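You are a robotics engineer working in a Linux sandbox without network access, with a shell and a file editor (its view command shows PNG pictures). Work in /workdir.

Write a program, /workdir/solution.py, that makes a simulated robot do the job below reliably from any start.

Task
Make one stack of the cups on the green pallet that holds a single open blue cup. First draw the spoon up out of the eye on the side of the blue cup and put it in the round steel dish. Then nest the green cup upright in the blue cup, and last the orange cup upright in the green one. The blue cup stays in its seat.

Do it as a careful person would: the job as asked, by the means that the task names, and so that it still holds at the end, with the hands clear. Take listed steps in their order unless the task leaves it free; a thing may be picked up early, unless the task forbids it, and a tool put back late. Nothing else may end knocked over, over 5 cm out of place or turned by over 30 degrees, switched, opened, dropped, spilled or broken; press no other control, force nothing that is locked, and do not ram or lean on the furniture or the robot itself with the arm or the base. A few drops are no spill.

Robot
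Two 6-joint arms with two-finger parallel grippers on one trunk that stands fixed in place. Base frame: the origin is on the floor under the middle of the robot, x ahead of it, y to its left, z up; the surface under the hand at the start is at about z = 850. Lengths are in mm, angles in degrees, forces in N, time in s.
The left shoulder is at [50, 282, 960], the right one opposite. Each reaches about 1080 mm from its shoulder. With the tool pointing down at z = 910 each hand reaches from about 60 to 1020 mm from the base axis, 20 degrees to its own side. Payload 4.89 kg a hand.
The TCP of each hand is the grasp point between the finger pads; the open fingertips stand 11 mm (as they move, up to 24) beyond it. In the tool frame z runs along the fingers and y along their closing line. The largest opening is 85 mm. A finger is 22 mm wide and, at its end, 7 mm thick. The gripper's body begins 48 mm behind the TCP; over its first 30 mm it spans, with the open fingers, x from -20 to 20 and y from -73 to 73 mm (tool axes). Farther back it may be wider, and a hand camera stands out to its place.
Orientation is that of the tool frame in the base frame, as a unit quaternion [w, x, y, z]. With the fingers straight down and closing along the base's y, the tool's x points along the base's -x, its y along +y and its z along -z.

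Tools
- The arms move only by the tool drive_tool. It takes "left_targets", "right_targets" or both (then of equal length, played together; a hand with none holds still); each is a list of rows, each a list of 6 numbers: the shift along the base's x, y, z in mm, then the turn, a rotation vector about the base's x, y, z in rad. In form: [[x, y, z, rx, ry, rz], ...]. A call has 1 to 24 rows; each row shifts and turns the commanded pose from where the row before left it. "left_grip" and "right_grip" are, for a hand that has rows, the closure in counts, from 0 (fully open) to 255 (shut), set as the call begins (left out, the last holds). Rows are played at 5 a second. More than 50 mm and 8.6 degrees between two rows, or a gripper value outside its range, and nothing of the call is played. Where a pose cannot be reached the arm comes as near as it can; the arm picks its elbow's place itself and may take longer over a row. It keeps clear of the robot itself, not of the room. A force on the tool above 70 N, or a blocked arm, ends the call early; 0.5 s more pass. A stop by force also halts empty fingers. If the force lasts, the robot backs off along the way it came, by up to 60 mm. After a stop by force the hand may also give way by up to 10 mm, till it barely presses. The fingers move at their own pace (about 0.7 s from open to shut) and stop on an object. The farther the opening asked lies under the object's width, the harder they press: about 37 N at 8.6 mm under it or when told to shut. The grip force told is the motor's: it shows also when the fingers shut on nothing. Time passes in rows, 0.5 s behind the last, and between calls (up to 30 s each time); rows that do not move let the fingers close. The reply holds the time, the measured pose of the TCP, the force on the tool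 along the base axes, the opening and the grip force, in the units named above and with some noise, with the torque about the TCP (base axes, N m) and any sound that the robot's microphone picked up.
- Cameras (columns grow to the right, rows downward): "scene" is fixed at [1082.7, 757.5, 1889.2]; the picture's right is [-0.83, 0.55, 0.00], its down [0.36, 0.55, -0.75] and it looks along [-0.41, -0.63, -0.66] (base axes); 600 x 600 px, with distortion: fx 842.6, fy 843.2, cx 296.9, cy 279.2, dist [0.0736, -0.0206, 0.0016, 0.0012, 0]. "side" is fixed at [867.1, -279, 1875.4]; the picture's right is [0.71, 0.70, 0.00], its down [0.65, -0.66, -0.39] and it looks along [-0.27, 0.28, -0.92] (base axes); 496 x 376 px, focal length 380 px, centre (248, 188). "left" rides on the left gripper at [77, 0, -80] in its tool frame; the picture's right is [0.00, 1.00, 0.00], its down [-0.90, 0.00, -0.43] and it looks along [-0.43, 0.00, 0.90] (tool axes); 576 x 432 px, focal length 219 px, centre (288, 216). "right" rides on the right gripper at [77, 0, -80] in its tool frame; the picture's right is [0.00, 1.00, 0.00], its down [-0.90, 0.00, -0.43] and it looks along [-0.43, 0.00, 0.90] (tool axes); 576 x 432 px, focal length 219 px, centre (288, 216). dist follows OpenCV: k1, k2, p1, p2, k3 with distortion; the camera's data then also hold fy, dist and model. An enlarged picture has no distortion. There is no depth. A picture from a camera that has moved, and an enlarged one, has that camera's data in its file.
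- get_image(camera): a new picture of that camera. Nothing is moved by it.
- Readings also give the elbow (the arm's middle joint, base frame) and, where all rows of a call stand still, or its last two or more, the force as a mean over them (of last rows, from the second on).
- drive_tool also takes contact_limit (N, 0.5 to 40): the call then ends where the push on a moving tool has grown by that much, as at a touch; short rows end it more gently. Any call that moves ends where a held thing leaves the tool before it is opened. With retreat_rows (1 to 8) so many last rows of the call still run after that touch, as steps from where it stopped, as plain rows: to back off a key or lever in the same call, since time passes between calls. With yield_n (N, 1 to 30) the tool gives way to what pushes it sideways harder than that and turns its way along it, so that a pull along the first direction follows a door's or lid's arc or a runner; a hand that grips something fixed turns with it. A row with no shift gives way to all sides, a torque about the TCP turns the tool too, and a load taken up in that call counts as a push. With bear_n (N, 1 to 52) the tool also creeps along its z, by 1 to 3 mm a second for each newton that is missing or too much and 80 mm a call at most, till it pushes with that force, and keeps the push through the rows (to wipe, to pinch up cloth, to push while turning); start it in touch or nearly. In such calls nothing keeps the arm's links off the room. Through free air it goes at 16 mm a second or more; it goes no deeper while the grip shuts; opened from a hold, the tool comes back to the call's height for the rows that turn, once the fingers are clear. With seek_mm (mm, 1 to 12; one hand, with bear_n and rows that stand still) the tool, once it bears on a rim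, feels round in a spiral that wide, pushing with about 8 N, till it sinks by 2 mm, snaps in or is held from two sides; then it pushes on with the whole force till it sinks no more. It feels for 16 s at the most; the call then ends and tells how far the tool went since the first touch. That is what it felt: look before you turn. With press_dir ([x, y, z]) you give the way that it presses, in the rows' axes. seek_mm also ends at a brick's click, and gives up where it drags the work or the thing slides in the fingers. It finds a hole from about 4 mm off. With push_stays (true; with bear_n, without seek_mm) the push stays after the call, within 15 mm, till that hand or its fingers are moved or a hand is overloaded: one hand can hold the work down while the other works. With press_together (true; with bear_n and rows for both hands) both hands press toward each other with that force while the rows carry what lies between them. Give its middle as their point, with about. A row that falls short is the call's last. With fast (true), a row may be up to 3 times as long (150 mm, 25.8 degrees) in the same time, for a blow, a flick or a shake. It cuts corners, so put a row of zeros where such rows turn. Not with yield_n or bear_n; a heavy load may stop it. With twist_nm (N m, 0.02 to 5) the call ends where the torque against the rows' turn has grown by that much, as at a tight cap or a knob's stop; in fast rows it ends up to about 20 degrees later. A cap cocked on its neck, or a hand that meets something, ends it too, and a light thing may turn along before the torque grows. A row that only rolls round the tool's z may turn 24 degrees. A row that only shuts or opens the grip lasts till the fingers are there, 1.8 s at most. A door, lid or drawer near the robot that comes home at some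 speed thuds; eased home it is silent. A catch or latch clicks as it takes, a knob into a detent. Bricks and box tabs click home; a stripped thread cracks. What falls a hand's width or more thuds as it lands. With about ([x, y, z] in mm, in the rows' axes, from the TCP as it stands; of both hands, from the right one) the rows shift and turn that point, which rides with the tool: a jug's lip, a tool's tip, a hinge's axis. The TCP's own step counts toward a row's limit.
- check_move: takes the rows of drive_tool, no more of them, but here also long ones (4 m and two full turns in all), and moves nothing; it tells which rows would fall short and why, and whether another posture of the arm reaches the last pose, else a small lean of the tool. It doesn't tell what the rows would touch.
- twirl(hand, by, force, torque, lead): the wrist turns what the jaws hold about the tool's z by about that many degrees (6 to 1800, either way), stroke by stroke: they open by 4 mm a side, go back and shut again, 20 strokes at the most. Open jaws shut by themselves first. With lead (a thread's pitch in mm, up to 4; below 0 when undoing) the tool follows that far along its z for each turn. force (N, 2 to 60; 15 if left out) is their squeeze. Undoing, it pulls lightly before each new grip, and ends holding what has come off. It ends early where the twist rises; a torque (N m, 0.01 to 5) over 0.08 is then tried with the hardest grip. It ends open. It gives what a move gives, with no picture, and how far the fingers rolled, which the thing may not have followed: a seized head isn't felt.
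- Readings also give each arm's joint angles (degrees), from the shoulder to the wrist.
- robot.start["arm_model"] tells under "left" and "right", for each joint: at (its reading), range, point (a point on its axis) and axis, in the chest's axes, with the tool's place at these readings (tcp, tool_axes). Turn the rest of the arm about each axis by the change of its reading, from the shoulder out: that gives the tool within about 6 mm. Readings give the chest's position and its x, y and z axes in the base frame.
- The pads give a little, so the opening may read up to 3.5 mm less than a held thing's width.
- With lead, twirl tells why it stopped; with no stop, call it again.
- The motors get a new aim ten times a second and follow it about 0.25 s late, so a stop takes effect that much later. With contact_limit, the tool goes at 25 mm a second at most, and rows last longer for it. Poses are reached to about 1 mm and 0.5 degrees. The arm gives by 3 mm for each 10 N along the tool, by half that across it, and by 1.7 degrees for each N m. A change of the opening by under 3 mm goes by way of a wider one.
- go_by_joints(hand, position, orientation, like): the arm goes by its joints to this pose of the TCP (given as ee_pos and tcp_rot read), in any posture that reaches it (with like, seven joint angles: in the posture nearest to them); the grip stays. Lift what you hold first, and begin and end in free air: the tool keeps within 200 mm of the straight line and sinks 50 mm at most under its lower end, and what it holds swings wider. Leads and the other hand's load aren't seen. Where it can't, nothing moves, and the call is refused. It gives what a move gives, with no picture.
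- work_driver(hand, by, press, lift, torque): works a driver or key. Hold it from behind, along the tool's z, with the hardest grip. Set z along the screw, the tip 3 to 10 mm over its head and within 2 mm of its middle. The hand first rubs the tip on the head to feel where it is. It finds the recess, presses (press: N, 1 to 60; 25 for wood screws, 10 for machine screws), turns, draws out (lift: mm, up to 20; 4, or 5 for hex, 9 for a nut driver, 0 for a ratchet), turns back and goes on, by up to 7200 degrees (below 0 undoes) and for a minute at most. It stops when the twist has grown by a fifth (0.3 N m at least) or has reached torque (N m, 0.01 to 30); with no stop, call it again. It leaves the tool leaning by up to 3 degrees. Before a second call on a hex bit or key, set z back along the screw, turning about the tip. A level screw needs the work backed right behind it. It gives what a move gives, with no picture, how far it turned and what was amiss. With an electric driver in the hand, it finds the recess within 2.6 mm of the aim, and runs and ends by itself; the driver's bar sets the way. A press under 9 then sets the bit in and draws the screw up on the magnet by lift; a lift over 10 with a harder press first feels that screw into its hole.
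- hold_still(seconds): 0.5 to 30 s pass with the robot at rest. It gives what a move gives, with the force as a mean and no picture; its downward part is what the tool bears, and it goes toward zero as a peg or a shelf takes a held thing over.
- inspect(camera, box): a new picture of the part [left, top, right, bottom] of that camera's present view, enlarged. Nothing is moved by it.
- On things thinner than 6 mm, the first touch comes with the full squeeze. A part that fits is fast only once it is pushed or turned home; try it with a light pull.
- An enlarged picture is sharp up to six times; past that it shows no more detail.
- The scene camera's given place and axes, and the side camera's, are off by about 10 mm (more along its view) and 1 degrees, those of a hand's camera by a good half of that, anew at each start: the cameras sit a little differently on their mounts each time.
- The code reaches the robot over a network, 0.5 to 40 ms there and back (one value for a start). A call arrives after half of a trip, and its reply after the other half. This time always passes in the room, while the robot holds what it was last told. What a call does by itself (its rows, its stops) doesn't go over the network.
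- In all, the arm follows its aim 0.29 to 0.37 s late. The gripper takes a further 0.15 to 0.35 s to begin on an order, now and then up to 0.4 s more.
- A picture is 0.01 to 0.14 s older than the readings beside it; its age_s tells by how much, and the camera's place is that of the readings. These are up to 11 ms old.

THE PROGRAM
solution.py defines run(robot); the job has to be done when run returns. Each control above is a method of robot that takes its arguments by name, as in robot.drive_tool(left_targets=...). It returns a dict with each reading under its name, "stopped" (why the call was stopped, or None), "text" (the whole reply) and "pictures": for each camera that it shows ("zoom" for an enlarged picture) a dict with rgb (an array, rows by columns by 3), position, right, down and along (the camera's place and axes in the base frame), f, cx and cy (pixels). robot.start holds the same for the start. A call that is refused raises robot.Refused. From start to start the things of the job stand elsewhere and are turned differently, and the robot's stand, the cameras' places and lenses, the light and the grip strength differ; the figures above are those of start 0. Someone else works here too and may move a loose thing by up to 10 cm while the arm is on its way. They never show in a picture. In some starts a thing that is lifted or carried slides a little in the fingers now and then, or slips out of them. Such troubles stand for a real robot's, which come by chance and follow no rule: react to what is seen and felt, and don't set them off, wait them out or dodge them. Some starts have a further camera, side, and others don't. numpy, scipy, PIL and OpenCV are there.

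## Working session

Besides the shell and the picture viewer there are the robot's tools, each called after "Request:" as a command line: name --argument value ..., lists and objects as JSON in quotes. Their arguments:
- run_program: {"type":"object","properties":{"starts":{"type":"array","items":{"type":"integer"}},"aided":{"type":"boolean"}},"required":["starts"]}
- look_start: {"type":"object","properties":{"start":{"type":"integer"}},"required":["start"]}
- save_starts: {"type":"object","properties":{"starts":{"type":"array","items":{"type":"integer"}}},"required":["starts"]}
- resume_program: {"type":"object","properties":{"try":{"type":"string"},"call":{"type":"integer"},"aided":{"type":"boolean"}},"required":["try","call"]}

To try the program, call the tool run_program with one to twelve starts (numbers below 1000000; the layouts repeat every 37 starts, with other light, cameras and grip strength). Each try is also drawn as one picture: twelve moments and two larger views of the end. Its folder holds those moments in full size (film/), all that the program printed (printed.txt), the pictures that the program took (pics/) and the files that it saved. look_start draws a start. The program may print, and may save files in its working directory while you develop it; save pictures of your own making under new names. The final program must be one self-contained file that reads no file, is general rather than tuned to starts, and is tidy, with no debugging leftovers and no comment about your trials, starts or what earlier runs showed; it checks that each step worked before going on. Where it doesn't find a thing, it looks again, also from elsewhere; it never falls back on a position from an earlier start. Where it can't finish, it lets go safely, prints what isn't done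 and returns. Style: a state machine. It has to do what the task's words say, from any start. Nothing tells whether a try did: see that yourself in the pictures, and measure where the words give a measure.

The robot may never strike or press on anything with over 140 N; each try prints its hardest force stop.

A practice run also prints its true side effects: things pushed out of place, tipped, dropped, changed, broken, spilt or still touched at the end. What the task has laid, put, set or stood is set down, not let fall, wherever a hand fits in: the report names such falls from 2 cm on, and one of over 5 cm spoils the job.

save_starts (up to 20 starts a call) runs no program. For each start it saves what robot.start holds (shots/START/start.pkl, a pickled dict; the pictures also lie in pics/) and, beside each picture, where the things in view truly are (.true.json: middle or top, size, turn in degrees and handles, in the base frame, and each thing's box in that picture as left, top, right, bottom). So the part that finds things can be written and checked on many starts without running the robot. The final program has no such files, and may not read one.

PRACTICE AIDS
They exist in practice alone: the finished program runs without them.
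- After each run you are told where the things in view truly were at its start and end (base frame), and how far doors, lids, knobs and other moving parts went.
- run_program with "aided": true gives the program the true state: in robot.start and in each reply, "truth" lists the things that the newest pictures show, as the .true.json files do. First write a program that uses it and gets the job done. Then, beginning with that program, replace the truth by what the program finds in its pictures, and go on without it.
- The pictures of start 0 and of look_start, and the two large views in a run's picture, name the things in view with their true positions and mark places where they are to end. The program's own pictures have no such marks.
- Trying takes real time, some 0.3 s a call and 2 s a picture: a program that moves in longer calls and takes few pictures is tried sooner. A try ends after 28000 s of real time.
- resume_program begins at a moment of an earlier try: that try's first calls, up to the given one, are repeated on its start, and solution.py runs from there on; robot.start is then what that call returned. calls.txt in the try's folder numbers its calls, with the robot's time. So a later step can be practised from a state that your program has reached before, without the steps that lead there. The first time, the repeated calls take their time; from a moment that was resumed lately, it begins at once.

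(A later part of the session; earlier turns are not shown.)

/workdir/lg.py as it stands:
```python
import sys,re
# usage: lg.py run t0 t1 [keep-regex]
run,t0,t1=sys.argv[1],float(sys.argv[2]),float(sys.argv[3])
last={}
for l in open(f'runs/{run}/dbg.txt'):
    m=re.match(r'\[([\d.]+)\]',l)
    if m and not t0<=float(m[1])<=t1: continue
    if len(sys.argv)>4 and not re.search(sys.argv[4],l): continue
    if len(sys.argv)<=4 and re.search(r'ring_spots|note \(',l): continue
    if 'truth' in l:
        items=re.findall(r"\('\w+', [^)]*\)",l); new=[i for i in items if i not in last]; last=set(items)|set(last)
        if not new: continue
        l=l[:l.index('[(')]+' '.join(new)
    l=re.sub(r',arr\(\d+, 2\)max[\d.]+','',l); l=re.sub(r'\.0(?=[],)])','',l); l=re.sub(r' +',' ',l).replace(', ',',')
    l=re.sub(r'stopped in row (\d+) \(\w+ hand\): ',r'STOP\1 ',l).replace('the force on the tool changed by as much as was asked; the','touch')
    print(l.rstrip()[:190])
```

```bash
                self.let_go(self.held.release, 60)
                require(self.spoon_in_dish(), "the spoon is not seen in the dish")
                return State.CHECK_STACK
            else:
                blocked.append(side)
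                arm.move(above, 10)
        raise Trouble("the spoon cannot be lowered into the dish")

    # ------------------------------------------------------------ the cups

    def check_stack(self):
        """Count the nested cups by the height of the stack's rim. A cup that sticks askew is taken again."""
        self.use(min(self.arms, key=lambda arm: (not arm.calibrated, arm is not self.arm)))
        inward = bearing(self.arm.base - self.top)
        for toward in (skyward(inward, 68), skyward(inward + 70, 60), skyward(inward - 70, 60)):
            picture = self.look(self.top + 12 * UP, toward, 210, 100)
            share, rim, axis, _ = find_mouth(picture, at_height(self.top, self.seat[2]), 50, range(-6, 100, 6), UP, True)
            if share > 0.7:
                break
        require(share > 0.7, "the top of the stack is not seen")
        count = int(np.clip(round((rim[2] - self.seat[2]) / NEST_PITCH), 0, len(STACK_ORDER)))
        seated = abs(rim[2] - self.seat[2] - count * NEST_PITCH) < 6 and angle_between(axis, UP) < 6
        if not seated or count > self.nested + 1:
            require(rim[2] > self.top[2] + PINCH_DEPTH and self.nested < len(STACK_ORDER), "the stack stands askew")
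            self.cup = rim, axis
            return State.PINCH_CUP
        self.nested = count
        self.note("blue", at_height(rim, self.seat[2] + count * NEST_PITCH))
        for colour in STACK_ORDER[:count]:
            self.room.remove(colour)
        return State.DONE if count == len(STACK_ORDER) else State.FIND_CUP

    def find_cup(self):
        """Measure the next cup's place and axis by its colour, from two sides."""
        colour, table = self.colour, self.room.table
        require(colour in self.places, f"the {colour} cup is not seen")
        place = self.places[colour]
        self.use(min(self.arms, key=lambda arm: self.carry_cost(arm, place) - 40 * (arm is self.arm)))
        middle = at_height(place, table + 38)
        inward = bearing(self.arm.base - middle)
        spread = np.interp(length(flat(self.arm.base - middle)), (400, 750), (100, 45))
        pictures, misses = [], 0
        for toward in skyward(inward + spread * np.array([1, -1, 1.6, -1.6, 0, 2.2, -2.2]), 45):
            new = all(angle_between(toward, picture.position - middle) > 40 for picture in pictures)
            if new and self.room.face(self.arm, middle + 15 * UP, toward, 280, within=17):
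                spots = [spot for spot in cup_spots([self.arm.picture()], colour, table, 0.06)
                         if length(spot - middle) < 170]
                misses += not spots
                if spots:
                    middle = spots[0]
                    pictures.append(self.arm.close_up(middle + 10 * UP, 105))
            if len(pictures) == 2 or misses == 3:
                break
        if not pictures:
            self.refuted.append((colour, place))
        require(len(pictures) == 2, f"the {colour} cup is not seen from two sides")
        overlap, rim, axis = fit_cup(pictures, colour, middle)
        tilt = angle_between(axis, UP)
        standing = tilt < (16 if abs(rim[2] - table - CUP_HEIGHT) < 6 else 8)
        require(overlap > (0.4 if standing else 0.55), f"the {colour} cup's outline is not clear")
        self.cup = rim, UP if standing else axis
        self.note(colour, rim if tilt < 30 else at_height(rim - 40 * axis, max(rim[2] + 42, rim[2] - 95 * axis[2])))
        return State.PINCH_CUP if tilt < 30 else State.RAISE_CUP

    def carry_cost(self, arm, rim):
        """Roughly how hard it is for an arm to take a cup from here to the stack."""
        pinch = pinch_pose(rim, UP, bearing(arm.base - rim), 1)
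        take = arm.strain(*raised(pinch, 50))
        path = self.nest_path(HeldCup(pinch, rim, UP, 20), bearing(arm.base - self.top), 16)
        return min(take, 2000) + min(arm.strain(*stacked(path)).max(), 1000) + length(arm.base - rim) / 20

    def pinch_cup(self):
        """Take the standing cup by its wall, away from its eye."""
        arm, colour = self.arm, self.colour
        rim, axis = self.cup
        moved = f"the {colour} cup is not as it was seen"
        picture = self.look(rim, axis, 200, 90)
        share, rim, _, _ = find_mouth(picture, rim, 25, (-5, 0, 5), axis)
        require(share > 0.6, moved, State.FIND_CUP)
        azimuths = np.arange(0, 360, 2.0)
        eye = azimuths[eye_fit(picture, rim, azimuths).argmax()]
        plans = []
        for azimuth, camera_side in product(eye + np.arange(55, 306, 10), (1, -1)):
            pinch = pinch_pose(rim, axis, azimuth, camera_side)
            cost = angle_between(heading(azimuth), flat(arm.base - self.top)) / 5
            plans.append(self.plan(arm, [backed_off(pinch, 70), pinch], 26, [colour], cost, (azimuth, camera_side)))
        plan = self.begin(plans, f"the hand cannot pinch the {colour} cup")
        for distance in (42, 0):
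            share, seen, _, _ = find_mouth(arm.close_up(rim, 75), rim, 15, (-4, 0, 4), axis)
            if share < 0.45 or length(seen - rim) > 5:
                arm.move(backed_off(arm.pose, 30), 15)
                raise Trouble(moved, State.FIND_CUP)
            short = self.feel_toward(backed_off(pinch_pose(seen, axis, *plan.choice), distance), 4)
        if short < 8:
            arm.grip(0)
        if not arm.gripping or not 2.0 < arm.opening < 9.0:
            self.let_go(plan.opening, 70)
            raise Trouble(f"the fingers did not close on the wall of the {colour} cup", State.FIND_CUP)
        self.room.remove(colour)
        self.lift(HeldCup(arm.pose, seen, axis, 20))
        return State.NEST_CUP

    def raise_cup(self):
        """Take the lying cup round its body."""
        rim, axis = self.cup
        plans = []
        for arm, depth, slant, roll in product(self.arms, (58, 68), (67, 75), (0, 15, -15, 30, -30)):
            grasp = body_pose(rim, axis, depth, slant, roll)
            cost = (depth - 58) + 3 * (slant - 67) + abs(roll)
            plans.append(self.plan(arm, [backed_off(grasp, 70), grasp], WIDE_OPEN, [self.colour], cost, None))
        _, arm, (_, grasp), _, _ = self.begin(plans, f"no arm can take hold of the lying {self.colour} cup")
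        if self.feel_toward(grasp, 4) < 10:
            arm.grip(52)
        if not arm.gripping or not 56 < arm.opening < 76:
            self.let_go(WIDE_OPEN, 70)
            raise Trouble(f"the fingers did not close round the {self.colour} cup", State.FIND_CUP)
        self.room.remove(self.colour)
        self.lift(HeldCup(arm.pose, rim, axis, WIDE_OPEN))
        return State.SET_CUP_DOWN

    def set_cup_down(self):
        """Stand the held cup on a free part of the table, well away from the table's edge."""
        arm, held, near = self.arm, self.held, self.depth_range[0]
        spots = self.bare[(self.bare[:, 0] > near + 30) & (self.bare[:, 0] < self.top[0] - 60)]
        gaps = self.room.clearance(np.column_stack([spots, np.full(len(spots), EYE_REACH)])[:, None], ["table"])
        costs = (3 * np.maximum(90 - gaps, 0) + 0.3 * length(flat(spots - arm.pose[0])) + 0.4 * np.abs(spots[:, 1])
                 + np.maximum(near + 120 - spots[:, 0], 0))
        plans = []
        for index, side in product([index for index in np.argsort(costs) if gaps[index] > 20][:25], range(0, 360, 20)):
            pose = held.pose(at_height(spots[index], self.room.table), side)
            cost = costs[index] + 0.3 * turn_size(pose[1], arm.pose[1])
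            plans.append(self.plan(arm, [raised(pose, 35), pose, backed_off(pose, 70)], held.release, [], cost, None))
        plan = self.begin(plans, "there is no free place to set the cup down")
        self.feel_toward(raised(plan.poses[1], -12), 3)
        rim = held.cup(arm.pose)[0]
        self.let_go(held.release, 70)
        self.note(self.colour, rim)
        return State.FIND_CUP

    def nest_path(self, held, side, lean):
        """Tool poses that take a held cup from over the stack down to where the fingers near the stack's rim."""
        fingers = (held.rim - FINGERTIP * UP) @ held.axis
        deepest = CUP_HEIGHT - max(NEST_PITCH - 1, fingers + 2)
        return [held.pose(self.top - depth * UP, side, lean * np.clip((32 - depth) / 44, 0, 1))
                for depth in np.linspace(-14 - 28 * sin(lean), deepest, 18)]

    def nest_cup(self):
        arm = self.arm
        inward = bearing(arm.base - self.top)
        for _ in range(6):
            plans = [self.plan(arm, self.nest_path(self.held, inward + aside, lean), self.held.release, ["blue"],
                               abs(aside) / 4 + lean, (inward + aside, lean))
                     for aside, lean in product((0, 25, -25, 50, -50, 80, -80), (0, 8, 16))]
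            plan = self.begin(plans, "the hand cannot bring the cup into the stack", State.SET_CUP_DOWN)
            if self.measure_hold() > 5:
                continue
            poses = self.nest_path(self.held, *plan.choice)
            if arm.follow(poses[:10], contact_limit=4, rest=0):
                arm.follow(poses[10:], contact_limit=4)
            self.check_load()
            if arm.distance_to(poses[-1]) < 17:
                self.let_go(self.held.release, 45)
                self.room.put("blue", self.top, EYE_REACH, self.top[2] + NEST_PITCH - self.room.table)
                return State.CHECK_STACK
            arm.follow([pose for pose in poses[:0:-1] if pose[0][2] > arm.pose[0][2]] + poses[:1])
        raise Trouble("the cup does not go down into the stack", State.SET_CUP_DOWN)

    def measure_hold(self):
        """See how the cup sits in the fingers. Returns how far its rim or bottom has shifted."""
        rim, axis = self.held.cup(self.arm.pose)
        picture = self.arm.close_up(rim, 70)
        closing = self.arm.pose[1][:, 1]
        fits = [find_mouth(picture, rim, 16, (-15, -10, -5, 0, 5), turn(closing, tilt) @ axis, may_tilt=True)
                for tilt in (0, 10, -10)]
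        share, seen, seen_axis, _ = max(fits, key=lambda fit: fit[0])
        if share < 0.45:
            return 0.0
        self.held = HeldCup(self.arm.pose, seen, seen_axis, self.held.release)
        return max(length(seen - rim), length(seen - rim - CUP_HEIGHT * (seen_axis - axis)))


def run(robot):
    Job(robot).run()
E
python - <<'E'
from ed import sub
sub('a','''# The cups.
''','''WORK_MIDDLE = np.array([630.0, 0.0, 0.0])

# Views of the stack that tell the mount of a hand's camera: azimuth from the arm's side, elevation, distance, roll.
CALIBRATION_VIEWS = ((0, 45, 290, 0), (60, 55, 170, -90), (0, 32, 200, 0), (-60, 55, 170, 90), (0, 90, 200, None))

# The cups.
''')
sub('a','''850))))

WORK''','''850))))
WORK''')
sub('c','np.array([630.0, 0, table]), 480','at_height(WORK_MIDDLE, table), 480')
sub('a','''def skyward(azimuth, elevation):
    return heading(azimuth) * cos(elevation) + UP * sin(elevation)''','''def skyward(azimuth, elevation):
    return heading(azimuth) * cos(elevation) + UP * sin(elevation)''')
sub('z','''def _follow(s, P, R, **k):
    r = _fo(s, P, R, **k); y = s.reply''','''_re = Arm.reaches
def _reaches(s, poses):
    r = _re(s, poses)
    if not r: _w('    REJECT', s.name, np.round(poses[-1][0]).tolist(), _D['text'][:200])
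    return r
Arm.reaches = _reaches
def _follow(s, poses, *a, **k):
    r = _fo(s, poses, *a, **k); y = s.reply; P = [p[0] for p in poses]''')
sub('z','''    setattr(Job, name, g)
for _s in State: _state(_s.name.lower())''','''    g.__name__ = name; setattr(Job, name, g)
for _s in list(State)[:-1]: _state(_s.name.lower())
_be = Job.begin
def _begin(s, plans, *a):
    p = _be(s, plans, *a); _w('    plan', round(float(p.cost)), 'of', sum(np.isfinite(q.cost) for q in plans), 'open', p.opening, _fmt(p.choice) if not isinstance(p.choice, tuple) or np.ndim(p.choice[0]) == 0 else ''); return p
Job.begin = _begin''')
sub('z',"y = f(**k); _D['n'] += 1","y = f(**k); _D['n'] += 1; _D['text'] = y['text']")
E
cat > h_drop.py <<'E'

# dev harness: open the fingers once per thing at a random point of its carry
_CHANCE = (('spoon', 0.6), ('green', 0.8), ('orange', 0.8))
def _harness(job):
    rng = np.random.default_rng(int(abs(job.robot.start['left_ee_pos'][0] * 1000 + job.robot.start['right_ee_pos'][1] * 77 + job.robot.start['pictures']['scene']['position'][0] * 1e4)))
    todo = {k for k, p in _CHANCE if rng.random() < p}
    inner = Arm.follow
    def follow(s, P, *a, **k):
        name = 'spoon' if _D['state'] == 'lay_spoon' else job.colour if _D['state'] == 'nest_cup' else None
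        if job.held and name in todo and len(P) > 6:
            todo.discard(name)
            cut = int(rng.integers(1, len(P) - 1)); _w('FORCED DROP', name, cut, len(P))
            inner(s, P[:cut + 1], rest=0)
            inner(s, P[cut:cut + 4], s.opening + 7, rest=0)
            s.grip(25 if name == 'spoon' else 0)
            return False
        return inner(s, P, *a, **k)
    Arm.follow = follow
    try: job.run()
    finally: Arm.follow = inner
E
./build.sh h_drop.py; python -m pyflakes solution.py 2>&1 | head; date
```

```text
python3.13: No module named pyflakes
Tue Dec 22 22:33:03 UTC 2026
```

Request:
run_program --starts '[6,8,15,17]' --aided true

```text
start 6: the program ran to its end; ended at 1104 s after 709 calls; force stops 0; side effects: none; picture: runs/014_start6/film.png
truly, at the start (base frame, mm): coffee spoon middle [746.0, 43.0, 942.0], turned -24.0 degrees; steel parts dish middle [460.0, -255.0, 871.0], turned 30.0 degrees; cup middle [461.0, -36.0, 898.0], turned 111.0 degrees; cup middle [754.0, 82.0, 925.0], turned -100.0 degrees; cup middle [414.0, 182.0, 898.0], turned -172.0 degrees; L-shaped puzzle piece middle [700.0, -364.0, 853.0], turned -172.0 degrees; puzzle tile middle [737.0, -409.0, 853.0], turned -84.0 degrees
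truly, at the end (base frame, mm): coffee spoon middle [463.0, -255.0, 867.0], turned 0.0 degrees; steel parts dish middle [460.0, -255.0, 871.0], turned 30.0 degrees; cup middle [754.0, 100.0, 951.0], turned 112.0 degrees; cup middle [756.0, 84.0, 925.0], turned -101.0 degrees; cup middle [750.0, 95.0, 974.0], turned 157.0 degrees
truly, parts that move: lid stopper turns from 0 (shut) to 80 (open) degrees: 0 at the start, 0 to 0 on the way, 0 at the end
lay_spoon: the load has slipped out of the fingers
fetch_spoon: the fingers did not close on the spoon's handle
fetch_spoon: the fingers did not close on the spoon's handle
fetch_spoon: the fingers did not close on the spoon's handle
fetch_spoon: the fingers did not close on the spoon's handle
fetch_spoon: the fingers did not close on the spoon's handle
fetch_spoon: the fingers did not close on the spoon's handle
fetch_spoon: the fingers did not close on the spoon's handle
fetch_spoon: the fingers did not close on the spoon's handle
fetch_spoon: the fingers did not close on the spoon's handle
fetch_spoon: the fingers did not close on the spoon's handle
fetch_spoon: the fingers did not close on the spoon's handle
fetch_spoon: the fingers did not close on the spoon's handle
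fetch_spoon: the fingers did not close on the spoon's handle
fetch_spoon: the fingers did not close on the spoon's handle
fetch_spoon: the fingers did not close on the spoon's handle
fetch_spoon: the fingers did not close on the spoon's handle
fetch_spoon: the load has slipped out of the fingers
nest_cup: the load has slipped out of the fingers
Done: the spoon is in the dish and the cups are stacked.

start 8: the program ran to its end; ended at 2300 s after 1503 calls; force stops 0; side effects: none; picture: runs/014_start8/film.png
truly, at the start (base frame, mm): coffee spoon middle [673.0, -6.0, 943.0], turned -97.0 degrees; steel parts dish middle [523.0, -446.0, 871.0], turned 94.0 degrees; cup middle [625.0, -187.0, 898.0], turned 126.0 degrees; cup middle [680.0, 32.0, 925.0], turned -100.0 degrees; cup middle [389.0, 173.0, 898.0], turned 36.0 degrees
truly, at the end (base frame, mm): coffee spoon middle [705.0, -210.0, 853.0], turned 167.0 degrees; steel parts dish middle [523.0, -446.0, 871.0], turned 94.0 degrees; cup middle [544.0, -136.0, 898.0], turned 126.0 degrees; cup middle [680.0, 34.0, 925.0], turned -100.0 degrees; cup middle [389.0, 173.0, 898.0], turned 36.0 degrees
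on the spoon's handle
fetch_spoon: the fingers did not close on the spoon's handle
fetch_spoon: the fingers did not close on the spoon's handle
fetch_spoon: the fingers did not close on the spoon's handle
fetch_spoon: the fingers did not close on the spoon's handle
fetch_spoon: the fingers did not close on the spoon's handle
fetch_spoon: the fingers did not close on the spoon's handle
fetch_spoon: the fingers did not close on the spoon's handle
fetch_spoon: the fingers did not close on the spoon's handle
fetch_spoon: the fingers did not close on the spoon's handle
fetch_spoon: the fingers did not close on the spoon's handle
fetch_spoon: the fingers did not close on the spoon's handle
fetch_spoon: the fingers did not close on the spoon's handle
fetch_spoon: the fingers did not close on the spoon's handle
fetch_spoon: the fingers did not close on the spoon's handle
fetch_spoon: the fingers did not close on the spoon's handle
fetch_spoon: the fingers did not close on the spoon's handle
fetch_spoon: the fingers did not close on the spoon's handle
fetch_spoon: the fingers did not close on the spoon's handle
fetch_spoon: the fingers did not close on the spoon's handle
fetch_spoon: the fingers did not close on the spoon's handle
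fetch_spoon: the fingers did not close on the spoon's handle
fetch_spoon: the fingers did not close on the spoon's handle
fetch_spoon: the fingers did not close on the spoon's handle
fetch_spoon: the fingers did not close on the spoon's handle
fetch_spoon: the fingers did not close on the spoon's handle
fetch_spoon: the fingers did not close on the spoon's handle
fetch_spoon: the fingers did not close on the spoon's handle
fetch_spoon: the fingers did not close on the spoon's handle
fetch_spoon: the fingers did not close on the spoon's handle
fetch_spoon: the fingers did not close on the spoon's handle
fetch_spoon: the fingers did not close on the spoon's handle
fetch_spoon: the fingers did not close on the spoon's handle
fetch_spoon: the fingers did not close on the spoon's handle
fetch_spoon: the fingers did not close on the spoon's handle
fetch_spoon: the fingers did not close on the spoon's handle
fetch_spoon: the fingers did not close on the spoon's handle
fetch_spoon: the fingers did not close on the spoon's handle
fetch_spoon: the fingers did not close on the spoon's handle
fetch_spoon: the fingers did not close on the spoon's handle
Not done: the spoon is not in the dish; the green cup is not nested; the orange cup is not nested.

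start 15: the program ran to its end; ended at 382 s after 276 calls; force stops 0; side effects: none; picture: runs/014_start15/film.png
truly, at the start (base frame, mm): coffee spoon middle [658.0, 43.0, 942.0], turned -24.0 degrees; steel parts dish middle [347.0, -299.0, 871.0], turned 57.0 degrees; cup middle [287.0, -52.0, 898.0], turned 57.0 degrees; cup middle [666.0, 82.0, 925.0], turned -100.0 degrees; cup middle [326.0, 151.0, 898.0], turned -17.0 degrees; cup pallet middle [724.0, 144.0, 875.0], turned -90.0 degrees
truly, at the end (base frame, mm): coffee spoon middle [345.0, -298.0, 867.0], turned 90.0 degrees; steel parts dish middle [347.0, -299.0, 871.0], turned 57.0 degrees; cup middle [675.0, 95.0, 951.0], turned 45.0 degrees; cup middle [667.0, 81.0, 925.0], turned -101.0 degrees; cup middle [673.0, 82.0, 974.0], turned -65.0 degrees
truly, parts that move: lid stopper turns from 0 (shut) to 80 (open) degrees: 0 at the start, 0 to 0 on the way, 0 at the end
lay_spoon: the load has slipped out of the fingers
nest_cup: the load has slipped out of the fingers
nest_cup: the load has slipped out of the fingers
Done: the spoon is in the dish and the cups are stacked.

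start 17: the program ran to its end; ended at 504 s after 390 calls; force stops 0; side effects: none; picture: runs/014_start17/film.png
truly, at the start (base frame, mm): coffee spoon middle [784.0, 93.0, 942.0], turned -24.0 degrees; steel parts dish middle [459.0, -274.0, 871.0], turned 13.0 degrees; cup middle [661.0, 69.0, 898.0], turned -168.0 degrees; cup middle [792.0, 132.0, 925.0], turned -100.0 degrees; cup middle [332.0, 164.0, 898.0], turned -175.0 degrees
truly, at the end (base frame, mm): coffee spoon middle [376.0, -242.0, 867.0], turned 90.0 degrees; steel parts dish middle [372.0, -245.0, 871.0], turned 14.0 degrees; cup middle [790.0, 135.0, 951.0], turned -131.0 degrees; cup middle [794.0, 133.0, 925.0], turned -96.0 degrees; cup middle [794.0, 133.0, 976.0], turned -97.0 degrees
lay_spoon: the load has slipped out of the fingers
nest_cup: the load has slipped out of the fingers
pinch_cup: the green cup is not as it was seen
nest_cup: the hand cannot bring the cup into the stack
nest_cup: the load has slipped out of the fingers
nest_cup: the cup does not go down into the stack
Done: the spoon is in the dish and the cups are stacked.
```

```bash
cd /workdir; python lg.py 014_start8 60 330 | grep -B1 -A7 "STATE fetch" | grep -v "STATE\|^--" | cut -c1-120 | head -34; python lg.py 014_start8 60 330 "truth" | cut -c1-80; echo; python lg.py 014_start6 60 999 | grep -B1 -A7 "STATE fetch" | grep "plan\|STOP\| w [0-9]\.\| w 1[0-4]" | cut -c1-120 | head -40;  python lg.py 014_start6 60 999 "truth.*cof" | cut -c1-60
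```

```text
[135.6] find_lying_spoon (pic28,[620.1,-124.7,854.3]) -> (0.69,[619.3,-124.7,854.3],260)
[139.7] go right [626,-85,929] n 10 err [-0.8,-1,-1.5] post [626,-9,-55] w 26.0 0.1
[139.7] plan 268 of 44 open 26
[142.8] go right [624,-101,870] n 13 err [1,3.4,5.8] post [603,-8,-57] w 26.0 0.4 STOP13 touch
[143.9] go right [625,-97,877] n 2 err [0.1,-0.2,0.1] post [603,-8,-57] w 26.0 0.0
[146] go right [625,-97,877] n 1 err [0,0.1,0.5] post [602,-8,-57] w 0.0 28.8
[147.8] go right [625,-97,877] n 1 err [0,0,0] post [602,-8,-57] w 26.1 0.0
[149.9] go right [627,-83,931] n 7 err [-0.3,0.9,-0.3] post [629,-8,-55] w 26.1 0.1
[188.1] find_lying_spoon (pic37,[622.5,-124.7,854.3]) -> (0.67,[621.7,-125.5,854.3],261)
[192.5] go right [628,-84,929] n 11 err [-1.1,0.5,-0.4] post [586,-0,-62] w 25.8 0.0
[192.5] plan 428 of 44 open 26
[195.9] go right [628,-84,868] n 14 err [0.3,-0.8,6.1] post [567,0,-62] w 25.8 0.0 STOP14 touch
[196.9] go right [629,-85,875] n 2 err [0.2,0.3,-0.1] post [568,0,-62] w 25.8 0.1
[199] go right [629,-84,875] n 1 err [0,0,0.5] post [568,0,-62] w 0.1 31.2
[200.9] go right [629,-84,875] n 1 err [-0.1,-0.1,-0.4] post [568,0,-62] w 25.8 0.0
[203] go right [629,-85,930] n 7 err [0.3,0.7,0] post [586,0,-62] w 25.8 0.1
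[240.8] find_lying_spoon (pic46,[631.3,-127.1,854.3]) -> (0.70,[630.5,-126.3,854.3],263)
[244.8] go right [635,-86,929] n 10 err [-0,1.1,0.6] post [632,-8,-59] w 25.8 0.2
[244.8] plan 401 of 40 open 26
[248.2] go right [633,-102,870] n 14 err [1.2,2.6,6] post [607,-7,-60] w 25.8 0.0 STOP14 touch
[249.3] go right [635,-99,877] n 2 err [-0.1,0.1,-1] post [607,-7,-59] w 25.8 0.1
[250.8] go right [635,-99,876] n 1 err [0,0.4,1.2] post [607,-7,-59] w 0.0 31.3 STOP2 the held thing left the tool; the 
[252.7] go right [635,-99,877] n 1 err [0,0,0.1] post [607,-7,-59] w 26.2 0.1
[254.7] go right [636,-84,930] n 7 err [0.5,-0.7,-0.4] post [633,-8,-58] w 26.2 0.0
[292] find_lying_spoon (pic55,[636.9,-127.9,854.3]) -> (0.67,[635.3,-127.9,854.3],261)
[296.1] go right [642,-88,929] n 10 err [-1,0.7,-1.9] post [635,-8,-58] w 25.4 0.0
[296.1] plan 346 of 52 open 26
[299.3] go right [639,-104,870] n 13 err [1.3,0.5,5.9] post [611,-8,-58] w 25.9 0.1 STOP13 touch
[300.4] go right [640,-103,877] n 2 err [-0.2,0.2,0.1] post [612,-8,-58] w 25.9 0.0
[302.5] go right [640,-103,877] n 1 err [0.1,0,0.4] post [612,-8,-58] w 0.0 31.3
[304.6] go right [640,-103,877] n 1 err [-0.3,0.3,-0.5] post [612,-8,-58] w 26.1 0.0
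[306.6] go right [642,-89,930] n 7 err [-0.2,-0.1,-0.3] post [637,-8,-57] w 26.1 0.1
[102.4] truth 20 ('cof',[620,-124,853],-99,13) ('ste',[523,-446,871],94,0) ('cup
[153.4] truth 29 ('cof',[623,-124,853],-99,13)
[206.4] truth 38 ('cof',[632,-126,853],-97,13)
[258.2] truth 47 ('cof',[637,-127,853],-98,13)
[310.1] truth 56 ('cof',[639,-127,853],-101,13)

[122.4] plan 459 of 24 open 16
[125.7] go right [525,4,872] n 14 err [1,2.7,4.5] post [644,-22,-40] w 16.1 0.0 STOP14 touch
[128.6] go right [526,6,878] n 1 err [0,0.1,0.1] post [645,-22,-40] w 0.0 15.0
[163.1] plan 470 of 24 open 16
[166.3] go right [527,3,872] n 13 err [0.7,3.3,4.7] post [648,-23,141] w 16.5 0.0 STOP13 touch
[169.2] go right [527,7,877] n 1 err [0,0.1,0.3] post [649,-23,141] w 0.0 15.1
[199.7] plan 519 of 24 open 16
[203] go right [527,-2,871] n 14 err [-0.2,1.2,5.4] post [590,-10,-46] w 15.3 0.0 STOP14 touch
[205.8] go right [527,-1,876] n 1 err [0.4,0,1] post [591,-10,-46] w 0.1 15.3
[239.6] plan 552 of 24 open 16
[243] go right [527,-2,871] n 14 err [0.7,1.7,5.3] post [589,-10,134] w 15.5 0.3 STOP14 touch
[245.9] go right [528,-0,877] n 1 err [0,0,0.1] post [590,-10,134] w 0.0 14.8
[276.4] plan 552 of 24 open 16
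[279.7] go right [532,1,872] n 14 err [-1.4,4.1,4.5] post [648,-23,-40] w 15.5 0.1 STOP14 touch
[282.6] go right [531,6,877] n 1 err [0,0,0.3] post [650,-23,-40] w 0.0 19.9
[316.7] plan 551 of 28 open 16
[320.1] go right [534,1,872] n 14 err [1.4,3.4,4.4] post [646,-22,137] w 16.5 0.1 STOP14 touch
[323] go right [536,4,878] n 1 err [-0.1,0.1,0.2] post [646,-21,137] w 0.0 18.0
[352.6] plan 443 of 48 open 16
[355.9] go right [541,-1,872] n 14 err [-0.7,5.6,4.5] post [651,-22,-42] w 16.1 0.0 STOP14 touch
[358.9] go right [540,5,876] n 1 err [0.3,0.3,1] post [651,-22,-42] w 0.2 15.6
[396.4] plan 360 of 48 open 16
[399.9] go right [544,-68,872] n 14 err [-0.2,-2,4.8] post [443,4,-82] w 15.5 0.0 STOP14 touch
[402.7] go right [544,-71,878] n 1 err [-0.5,-0.1,1.3] post [443,4,-82] w 0.0 14.9
[443.6] plan 285 of 48 open 16
[446.9] go right [546,-69,872] n 14 err [1.7,-4.2,4.6] post [454,1,93] w 16.1 0.0 STOP14 touch
[449.7] go right [548,-73,878] n 1 err [0.5,0.9,1.3] post [455,1,93] w 0.0 14.8
[494.1] plan 348 of 48 open 26
[497.4] go right [550,-71,872] n 14 err [-0.2,-3,4.2] post [467,-2,87] w 25.6 0.2 STOP14 touch
[500.5] go right [549,-75,877] n 1 err [0.3,0,1.5] post [466,-2,87] w 0.3 15.0
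[542.6] plan 264 of 56 open 26
[546] go right [551,-71,871] n 14 err [1.9,-1.7,4.9] post [493,0,91] w 26.4 0.0 STOP14 touch
[549.1] go right [553,-73,876] n 1 err [0.8,0.5,3.9] post [493,1,91] w 4.4 21.3
[592.2] plan 117 of 56 open 26
[595.3] go right [557,-78,872] n 13 err [0.8,-1.1,4.3] post [482,-4,-99] w 26.6 0.0 STOP13 touch
[598.1] go right [558,-80,877] n 1 err [-0.2,0,1] post [483,-4,-99] w 0.0 18.6 STOP3 the held thing left the tool; the c
[686.3] plan 53 of 80 open 26
[689.6] go right [572,-74,872] n 14 err [0.4,-3.8,4.2] post [518,-9,71] w 25.6 0.0 STOP14 touch
[692.7] go right [572,-78,877] n 1 err [0.6,0.4,1.4] post [519,-9,71] w 0.0 15.4
[734.5] plan 37 of 72 open 26
[101.9] truth 20 ('cof',[519,-47,853],-99,13) ('ste',[460,-2
[117.2] truth 24 ('cup',[434,39,898],113,0)
[135.8] truth 25 ('cup',[423,36,898],112,0)
[176.9] truth 30 ('cof',[520,-47,853],-98,13)
[212.8] truth 35 ('cof',[522,-47,853],-98,13)
[253.7] truth 40 ('cof',[524,-48,853],-98,13)
[289.7] truth 45 ('cof',[531,-49,853],-95,13)
[330.7] truth 50 ('cof',[535,-50,853],-97,13)
[366.1] truth 55 ('cof',[544,-54,853],-85,13)
[409.6] truth 62 ('cof',[545,-55,853],-82,13)
[456.9] truth 69 ('cof',[546,-56,853],-76,13)
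[508.4] truth 77 ('cof',[549,-60,853],-75,13)
[557.1] truth 84 ('cof',[553,-64,853],-73,13)
[604.8] truth 91 ('cof',[566,-61,853],-63,13)
[699.4] truth 108 ('cof',[566,-65,853],-53,13)
[747.4] truth 115 ('cof',[571,-71,853],-54,11)
[791.1] truth 122 ('cof',[573,-71,853],-51,13)
[835.3] truth 129 ('cof',[577,-70,853],-49,13)
[908] truth 142 ('cof',[578,-47,854],4,174)
[941.2] truth 147 ('cof',[463,-256,958],-1,174)
[952.9] truth 148 ('cof',[463,-255,867],0,174)
```

```bash
cd /workdir && wc -l src/*.py && cat src/a_base.py src/b_picture.py
```

```text
  181 src/a_base.py
   49 src/b_picture.py
  281 src/c_see.py
   45 src/collect1.py
  240 src/d_motion.py
  550 src/e_job.py
   70 src/z_dev.py
 1416 total
"""Put the spoon of the blue cup in the steel dish, then nest the green and the orange cup in the blue one.

Lengths are in mm and angles in degrees, in the base frame unless a name says otherwise.
A pose is a pair (position, rotation matrix). A cup is given by the middle of its rim and by its
axis, which points from the bottom to the mouth.
"""
from collections import namedtuple
from enum import Enum
from itertools import islice, product

import cv2
import numpy as np
from scipy.ndimage import gaussian_filter, gaussian_filter1d
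from scipy.optimize import least_squares, minimize
from scipy.spatial.transform import Rotation

UP = np.array([0.0, 0.0, 1.0])
TOOL_DOWN = np.diag([-1.0, 1.0, -1.0])
TABLE_ABOUT = 850.0
FAR = 1e4

# The hand and the arm.
CAMERA_PLACE = np.array([77.0, 0.0, -80.0])
CAMERA_AXES = np.array([[0.0, -0.9015, -0.4328], [1.0, 0.0, 0.0], [0.0, -0.4328, 0.9015]])
FINGERTIP = 23.5
WRIST_BEHIND_TCP = 242.0
WRIST_LINK = 100.0
SHOULDER_OFFSET = 134.0
WIDE_OPEN = 85.0
MOST_ROWS = 24
SMALLEST_BOX = (100, 80)

# For each measure of an arm's posture: its limits, the easy range between them, and the strain per unit outside it.
ARM_RANGES = {"stretch": (200, 310, 740, 808, 1), "pitch": (-50, -15, 60, 75, 2), "roll": (-168, -120, 120, 168, 1),
              "twist": (-52, -32, 32, 52, 5), "crossing": (-120, -90, 45, 63, 6), "wrist ahead": (200, 240, FAR, FAR, 1)}

# For the left arm, and mirrored for the right: where it rests, and the places from which and at which it surveys.
REST_PLACE = (340.0, 560.0, 1240.0)
SWEEPS = ((((340, 200, 1290), (620, 300, 850)), ((420, 470, 1290), (600, 30, 850))),
          (((640, 230, 1290), (800, 0, 850)), ((680, 360, 1290), (400, 50, 850))),
          (((330, 120, 1290), (450, -120, 850)), ((560, 200, 1290), (560, 480, 850))))
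WORK_MIDDLE = np.array([630.0, 0.0, 0.0])

# Views of the stack that tell the mount of a hand's camera: azimuth from the arm's side, elevation, distance, roll.
CALIBRATION_VIEWS = ((0, 45, 290, 0), (60, 55, 170, -90), (0, 32, 200, 0), (-60, 55, 170, 90), (0, 90, 200, None))

# The cups.
CUP_HEIGHT = 95.0
RIM_RADIUS = 41.3
MOUTH_RADIUS = 39.4
BOTTOM_RADIUS = 27.4
BAND_DEPTH = 24.0
BAND_RADIUS = 37.6
EYE_DEPTH = 14.0
EYE_REACH = 58.0
WALL_TAPER = 8.3
NEST_PITCH = 24.5
SEAT_HEIGHT = 27.7
PALLET_HEIGHT = 51.0
PINCH_DEPTH = 28.0
EYE_OUTLINE = (43 + 10.5j, 55 + 10.5j, 57.2 + 9.6j, 58 + 7.5j)
SLOT_OUTLINE = (48, 48 + 6j, 54.5 + 6j)

# The spoon. Its outlines are halves, from the widest part of its bowl, with the real axis toward the bowl's tip.
BOWL_WIDTH = 29.4
BOWL_OUTLINE = (-12.5 + 11.4j, -7 + 13.8j, -1 + 14.7j, 4 + 14.2j, 11 + 12.3j, 17.5 + 8.8j, 21.8 + 4.8j, 23.3 + 1.2j)
NECK_AND_HANDLE = (-12.5 + 11.4j, -17 + 6j, -21 + 2.8j, -30 + 2.2j, -50 + 3j, -72 + 4.5j, -83 + 3.8j, -89 + 1j)
SPOON_MIDDLE = -33.0
HANDLE_SLOPE = 10.7
BOWL_FROM_AXIS = 51.0
BOWL_ABOVE_RIM = 3.0

# The dish.
DISH_RADIUS = 74.0
DISH_HEIGHT = 42.0
DISH_FLOOR = 14.0

STACK_ORDER = ("green", "orange")
MOST_STEPS = 90

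# Lowest hue, highest hue and least saturation; lime is the colour of the pallets.
COLOURS = {"blue": (185, 212, 0.6), "green": (112, 150, 0.3), "orange": (15, 40, 0.42), "lime": (80, 111, 0.6)}

State = Enum("State", "SURVEY FIND_SPOON DRAW_SPOON FETCH_SPOON LAY_SPOON CHECK_STACK FIND_CUP RAISE_CUP "
                      "PINCH_CUP SET_CUP_DOWN NEST_CUP RECOVER DONE")


class Trouble(Exception):
    """A step did not work, and the job has to go on in another state."""

    def __init__(self, complaint, then=State.RECOVER):
        super().__init__(complaint)
        self.then = then


def require(condition, complaint, then=State.RECOVER):
    if not condition:
        raise Trouble(complaint, then)


# ---------------------------------------------------------------- geometry

def length(v):
    return np.linalg.norm(v, axis=-1)


def unit(v):
    return v / np.maximum(length(v), 1e-9)[..., None]


def dot(a, b):
    return np.sum(a * b, axis=-1)


def flat(v):
    return v * np.array([1.0, 1.0, 0.0])


def sin(angle):
    return np.sin(np.radians(angle))


def cos(angle):
    return np.cos(np.radians(angle))


def heading(angle):
    return np.stack([cos(angle), sin(angle), np.zeros(np.shape(angle))], axis=-1)


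def skyward(azimuth, elevation):
    return heading(azimuth) * cos(elevation) + UP * sin(elevation)


def at_height(point, height):
    return flat(point) + height * UP


def bearing(v):
    return np.degrees(np.arctan2(v[..., 1], v[..., 0]))


def angle_between(a, b):
    return np.degrees(np.arccos(np.clip(dot(unit(a), unit(b)), -1.0, 1.0)))


def turn(axis, angle):
    return Rotation.from_rotvec(np.multiply.outer(np.radians(angle), unit(axis))).as_matrix()


def turn_size(a, b):
    return np.degrees(Rotation.from_matrix(a @ np.swapaxes(b, -1, -2)).magnitude())


def frame(z, x):
    """The rotation with this z axis whose x axis lies nearest to x."""
    z = unit(z)
    x = unit(x - z * dot(x, z)[..., None])
    return np.stack([x, np.cross(z, x), np.broadcast_to(z, x.shape)], axis=-1)


def plane_axes(normal):
    return frame(normal, np.eye(3)[np.argmin(np.abs(normal))])


def stacked(poses):
    return tuple(np.array(part) for part in zip(*poses))


def backed_off(pose, distance):
    return pose[0] - distance * pose[1][:, 2], pose[1]


def raised(pose, height):
    return pose[0] + height * UP, pose[1]


def circle(centre, axis, radius, count=24):
    return centre + radius * heading(np.arange(count) * 360.0 / count) @ plane_axes(axis).T


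# ---------------------------------------------------------------- pictures

class Picture:
    """A camera picture with its projection. The mount is the camera's offset from its given place."""

    def __init__(self, data, mount=np.zeros(6)):
        self.rgb = np.ascontiguousarray(data["rgb"])
        self.size = np.array(self.rgb.shape[1::-1])
        self.given_position = np.array(data["position"], float)
        self.given_axes = frame(np.array(data["along"], float), np.array(data["right"], float))
        self.focal = np.array([data["f"], data.get("fy", data["f"])], float)
        self.middle = np.array([data["cx"], data["cy"]], float) - 0.5
        self.radial = np.array(data.get("dist", (0.0, 0.0)), float)[:2]
        self.set_mount(mount)

    def set_mount(self, mount):
        self.position = self.given_position + self.given_axes @ mount[:3]
        self.axes = self.given_axes @ Rotation.from_rotvec(np.radians(mount[3:])).as_matrix()

    def distortion(self, xy):
        square = np.minimum(dot(xy, xy), 1.0)[..., None]
        return 1.0 + self.radial[0] * square + self.radial[1] * square ** 2

    def project(self, points):
        local = (points - self.position) @ self.axes
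        xy = local[..., :2] / np.maximum(local[..., 2:], 1.0)
        return self.middle + self.focal * xy * self.distortion(xy)

    def on_plane(self, pixels, point, normal=UP):
        """Where the rays through these pixels meet a plane."""
        xy = seen = (pixels - self.middle) / self.focal
        for _ in range(3):
            xy = seen / self.distortion(xy)
        rays = np.concatenate([xy, np.ones_like(xy[..., :1])], axis=-1) @ self.axes.T
        return self.position + rays * ((point - self.position) @ normal / (rays @ normal))[..., None]

    def shows(self, points):
        pixels = self.project(points)
        return np.all((pixels >= 0) & (pixels <= self.size - 1), axis=-1)

    def pixels_per_mm(self, point):
        return self.focal[0] / max((point - self.position) @ self.axes[:, 2], 1.0)

    def sample(self, image, grid):
        """The image's values at a two-dimensional array of points in the room."""
        pixels = np.clip(self.project(grid), -9, 9999).astype(np.float32)
        return cv2.remap(image, pixels, None, cv2.INTER_LINEAR, borderMode=cv2.BORDER_REPLICATE)
```

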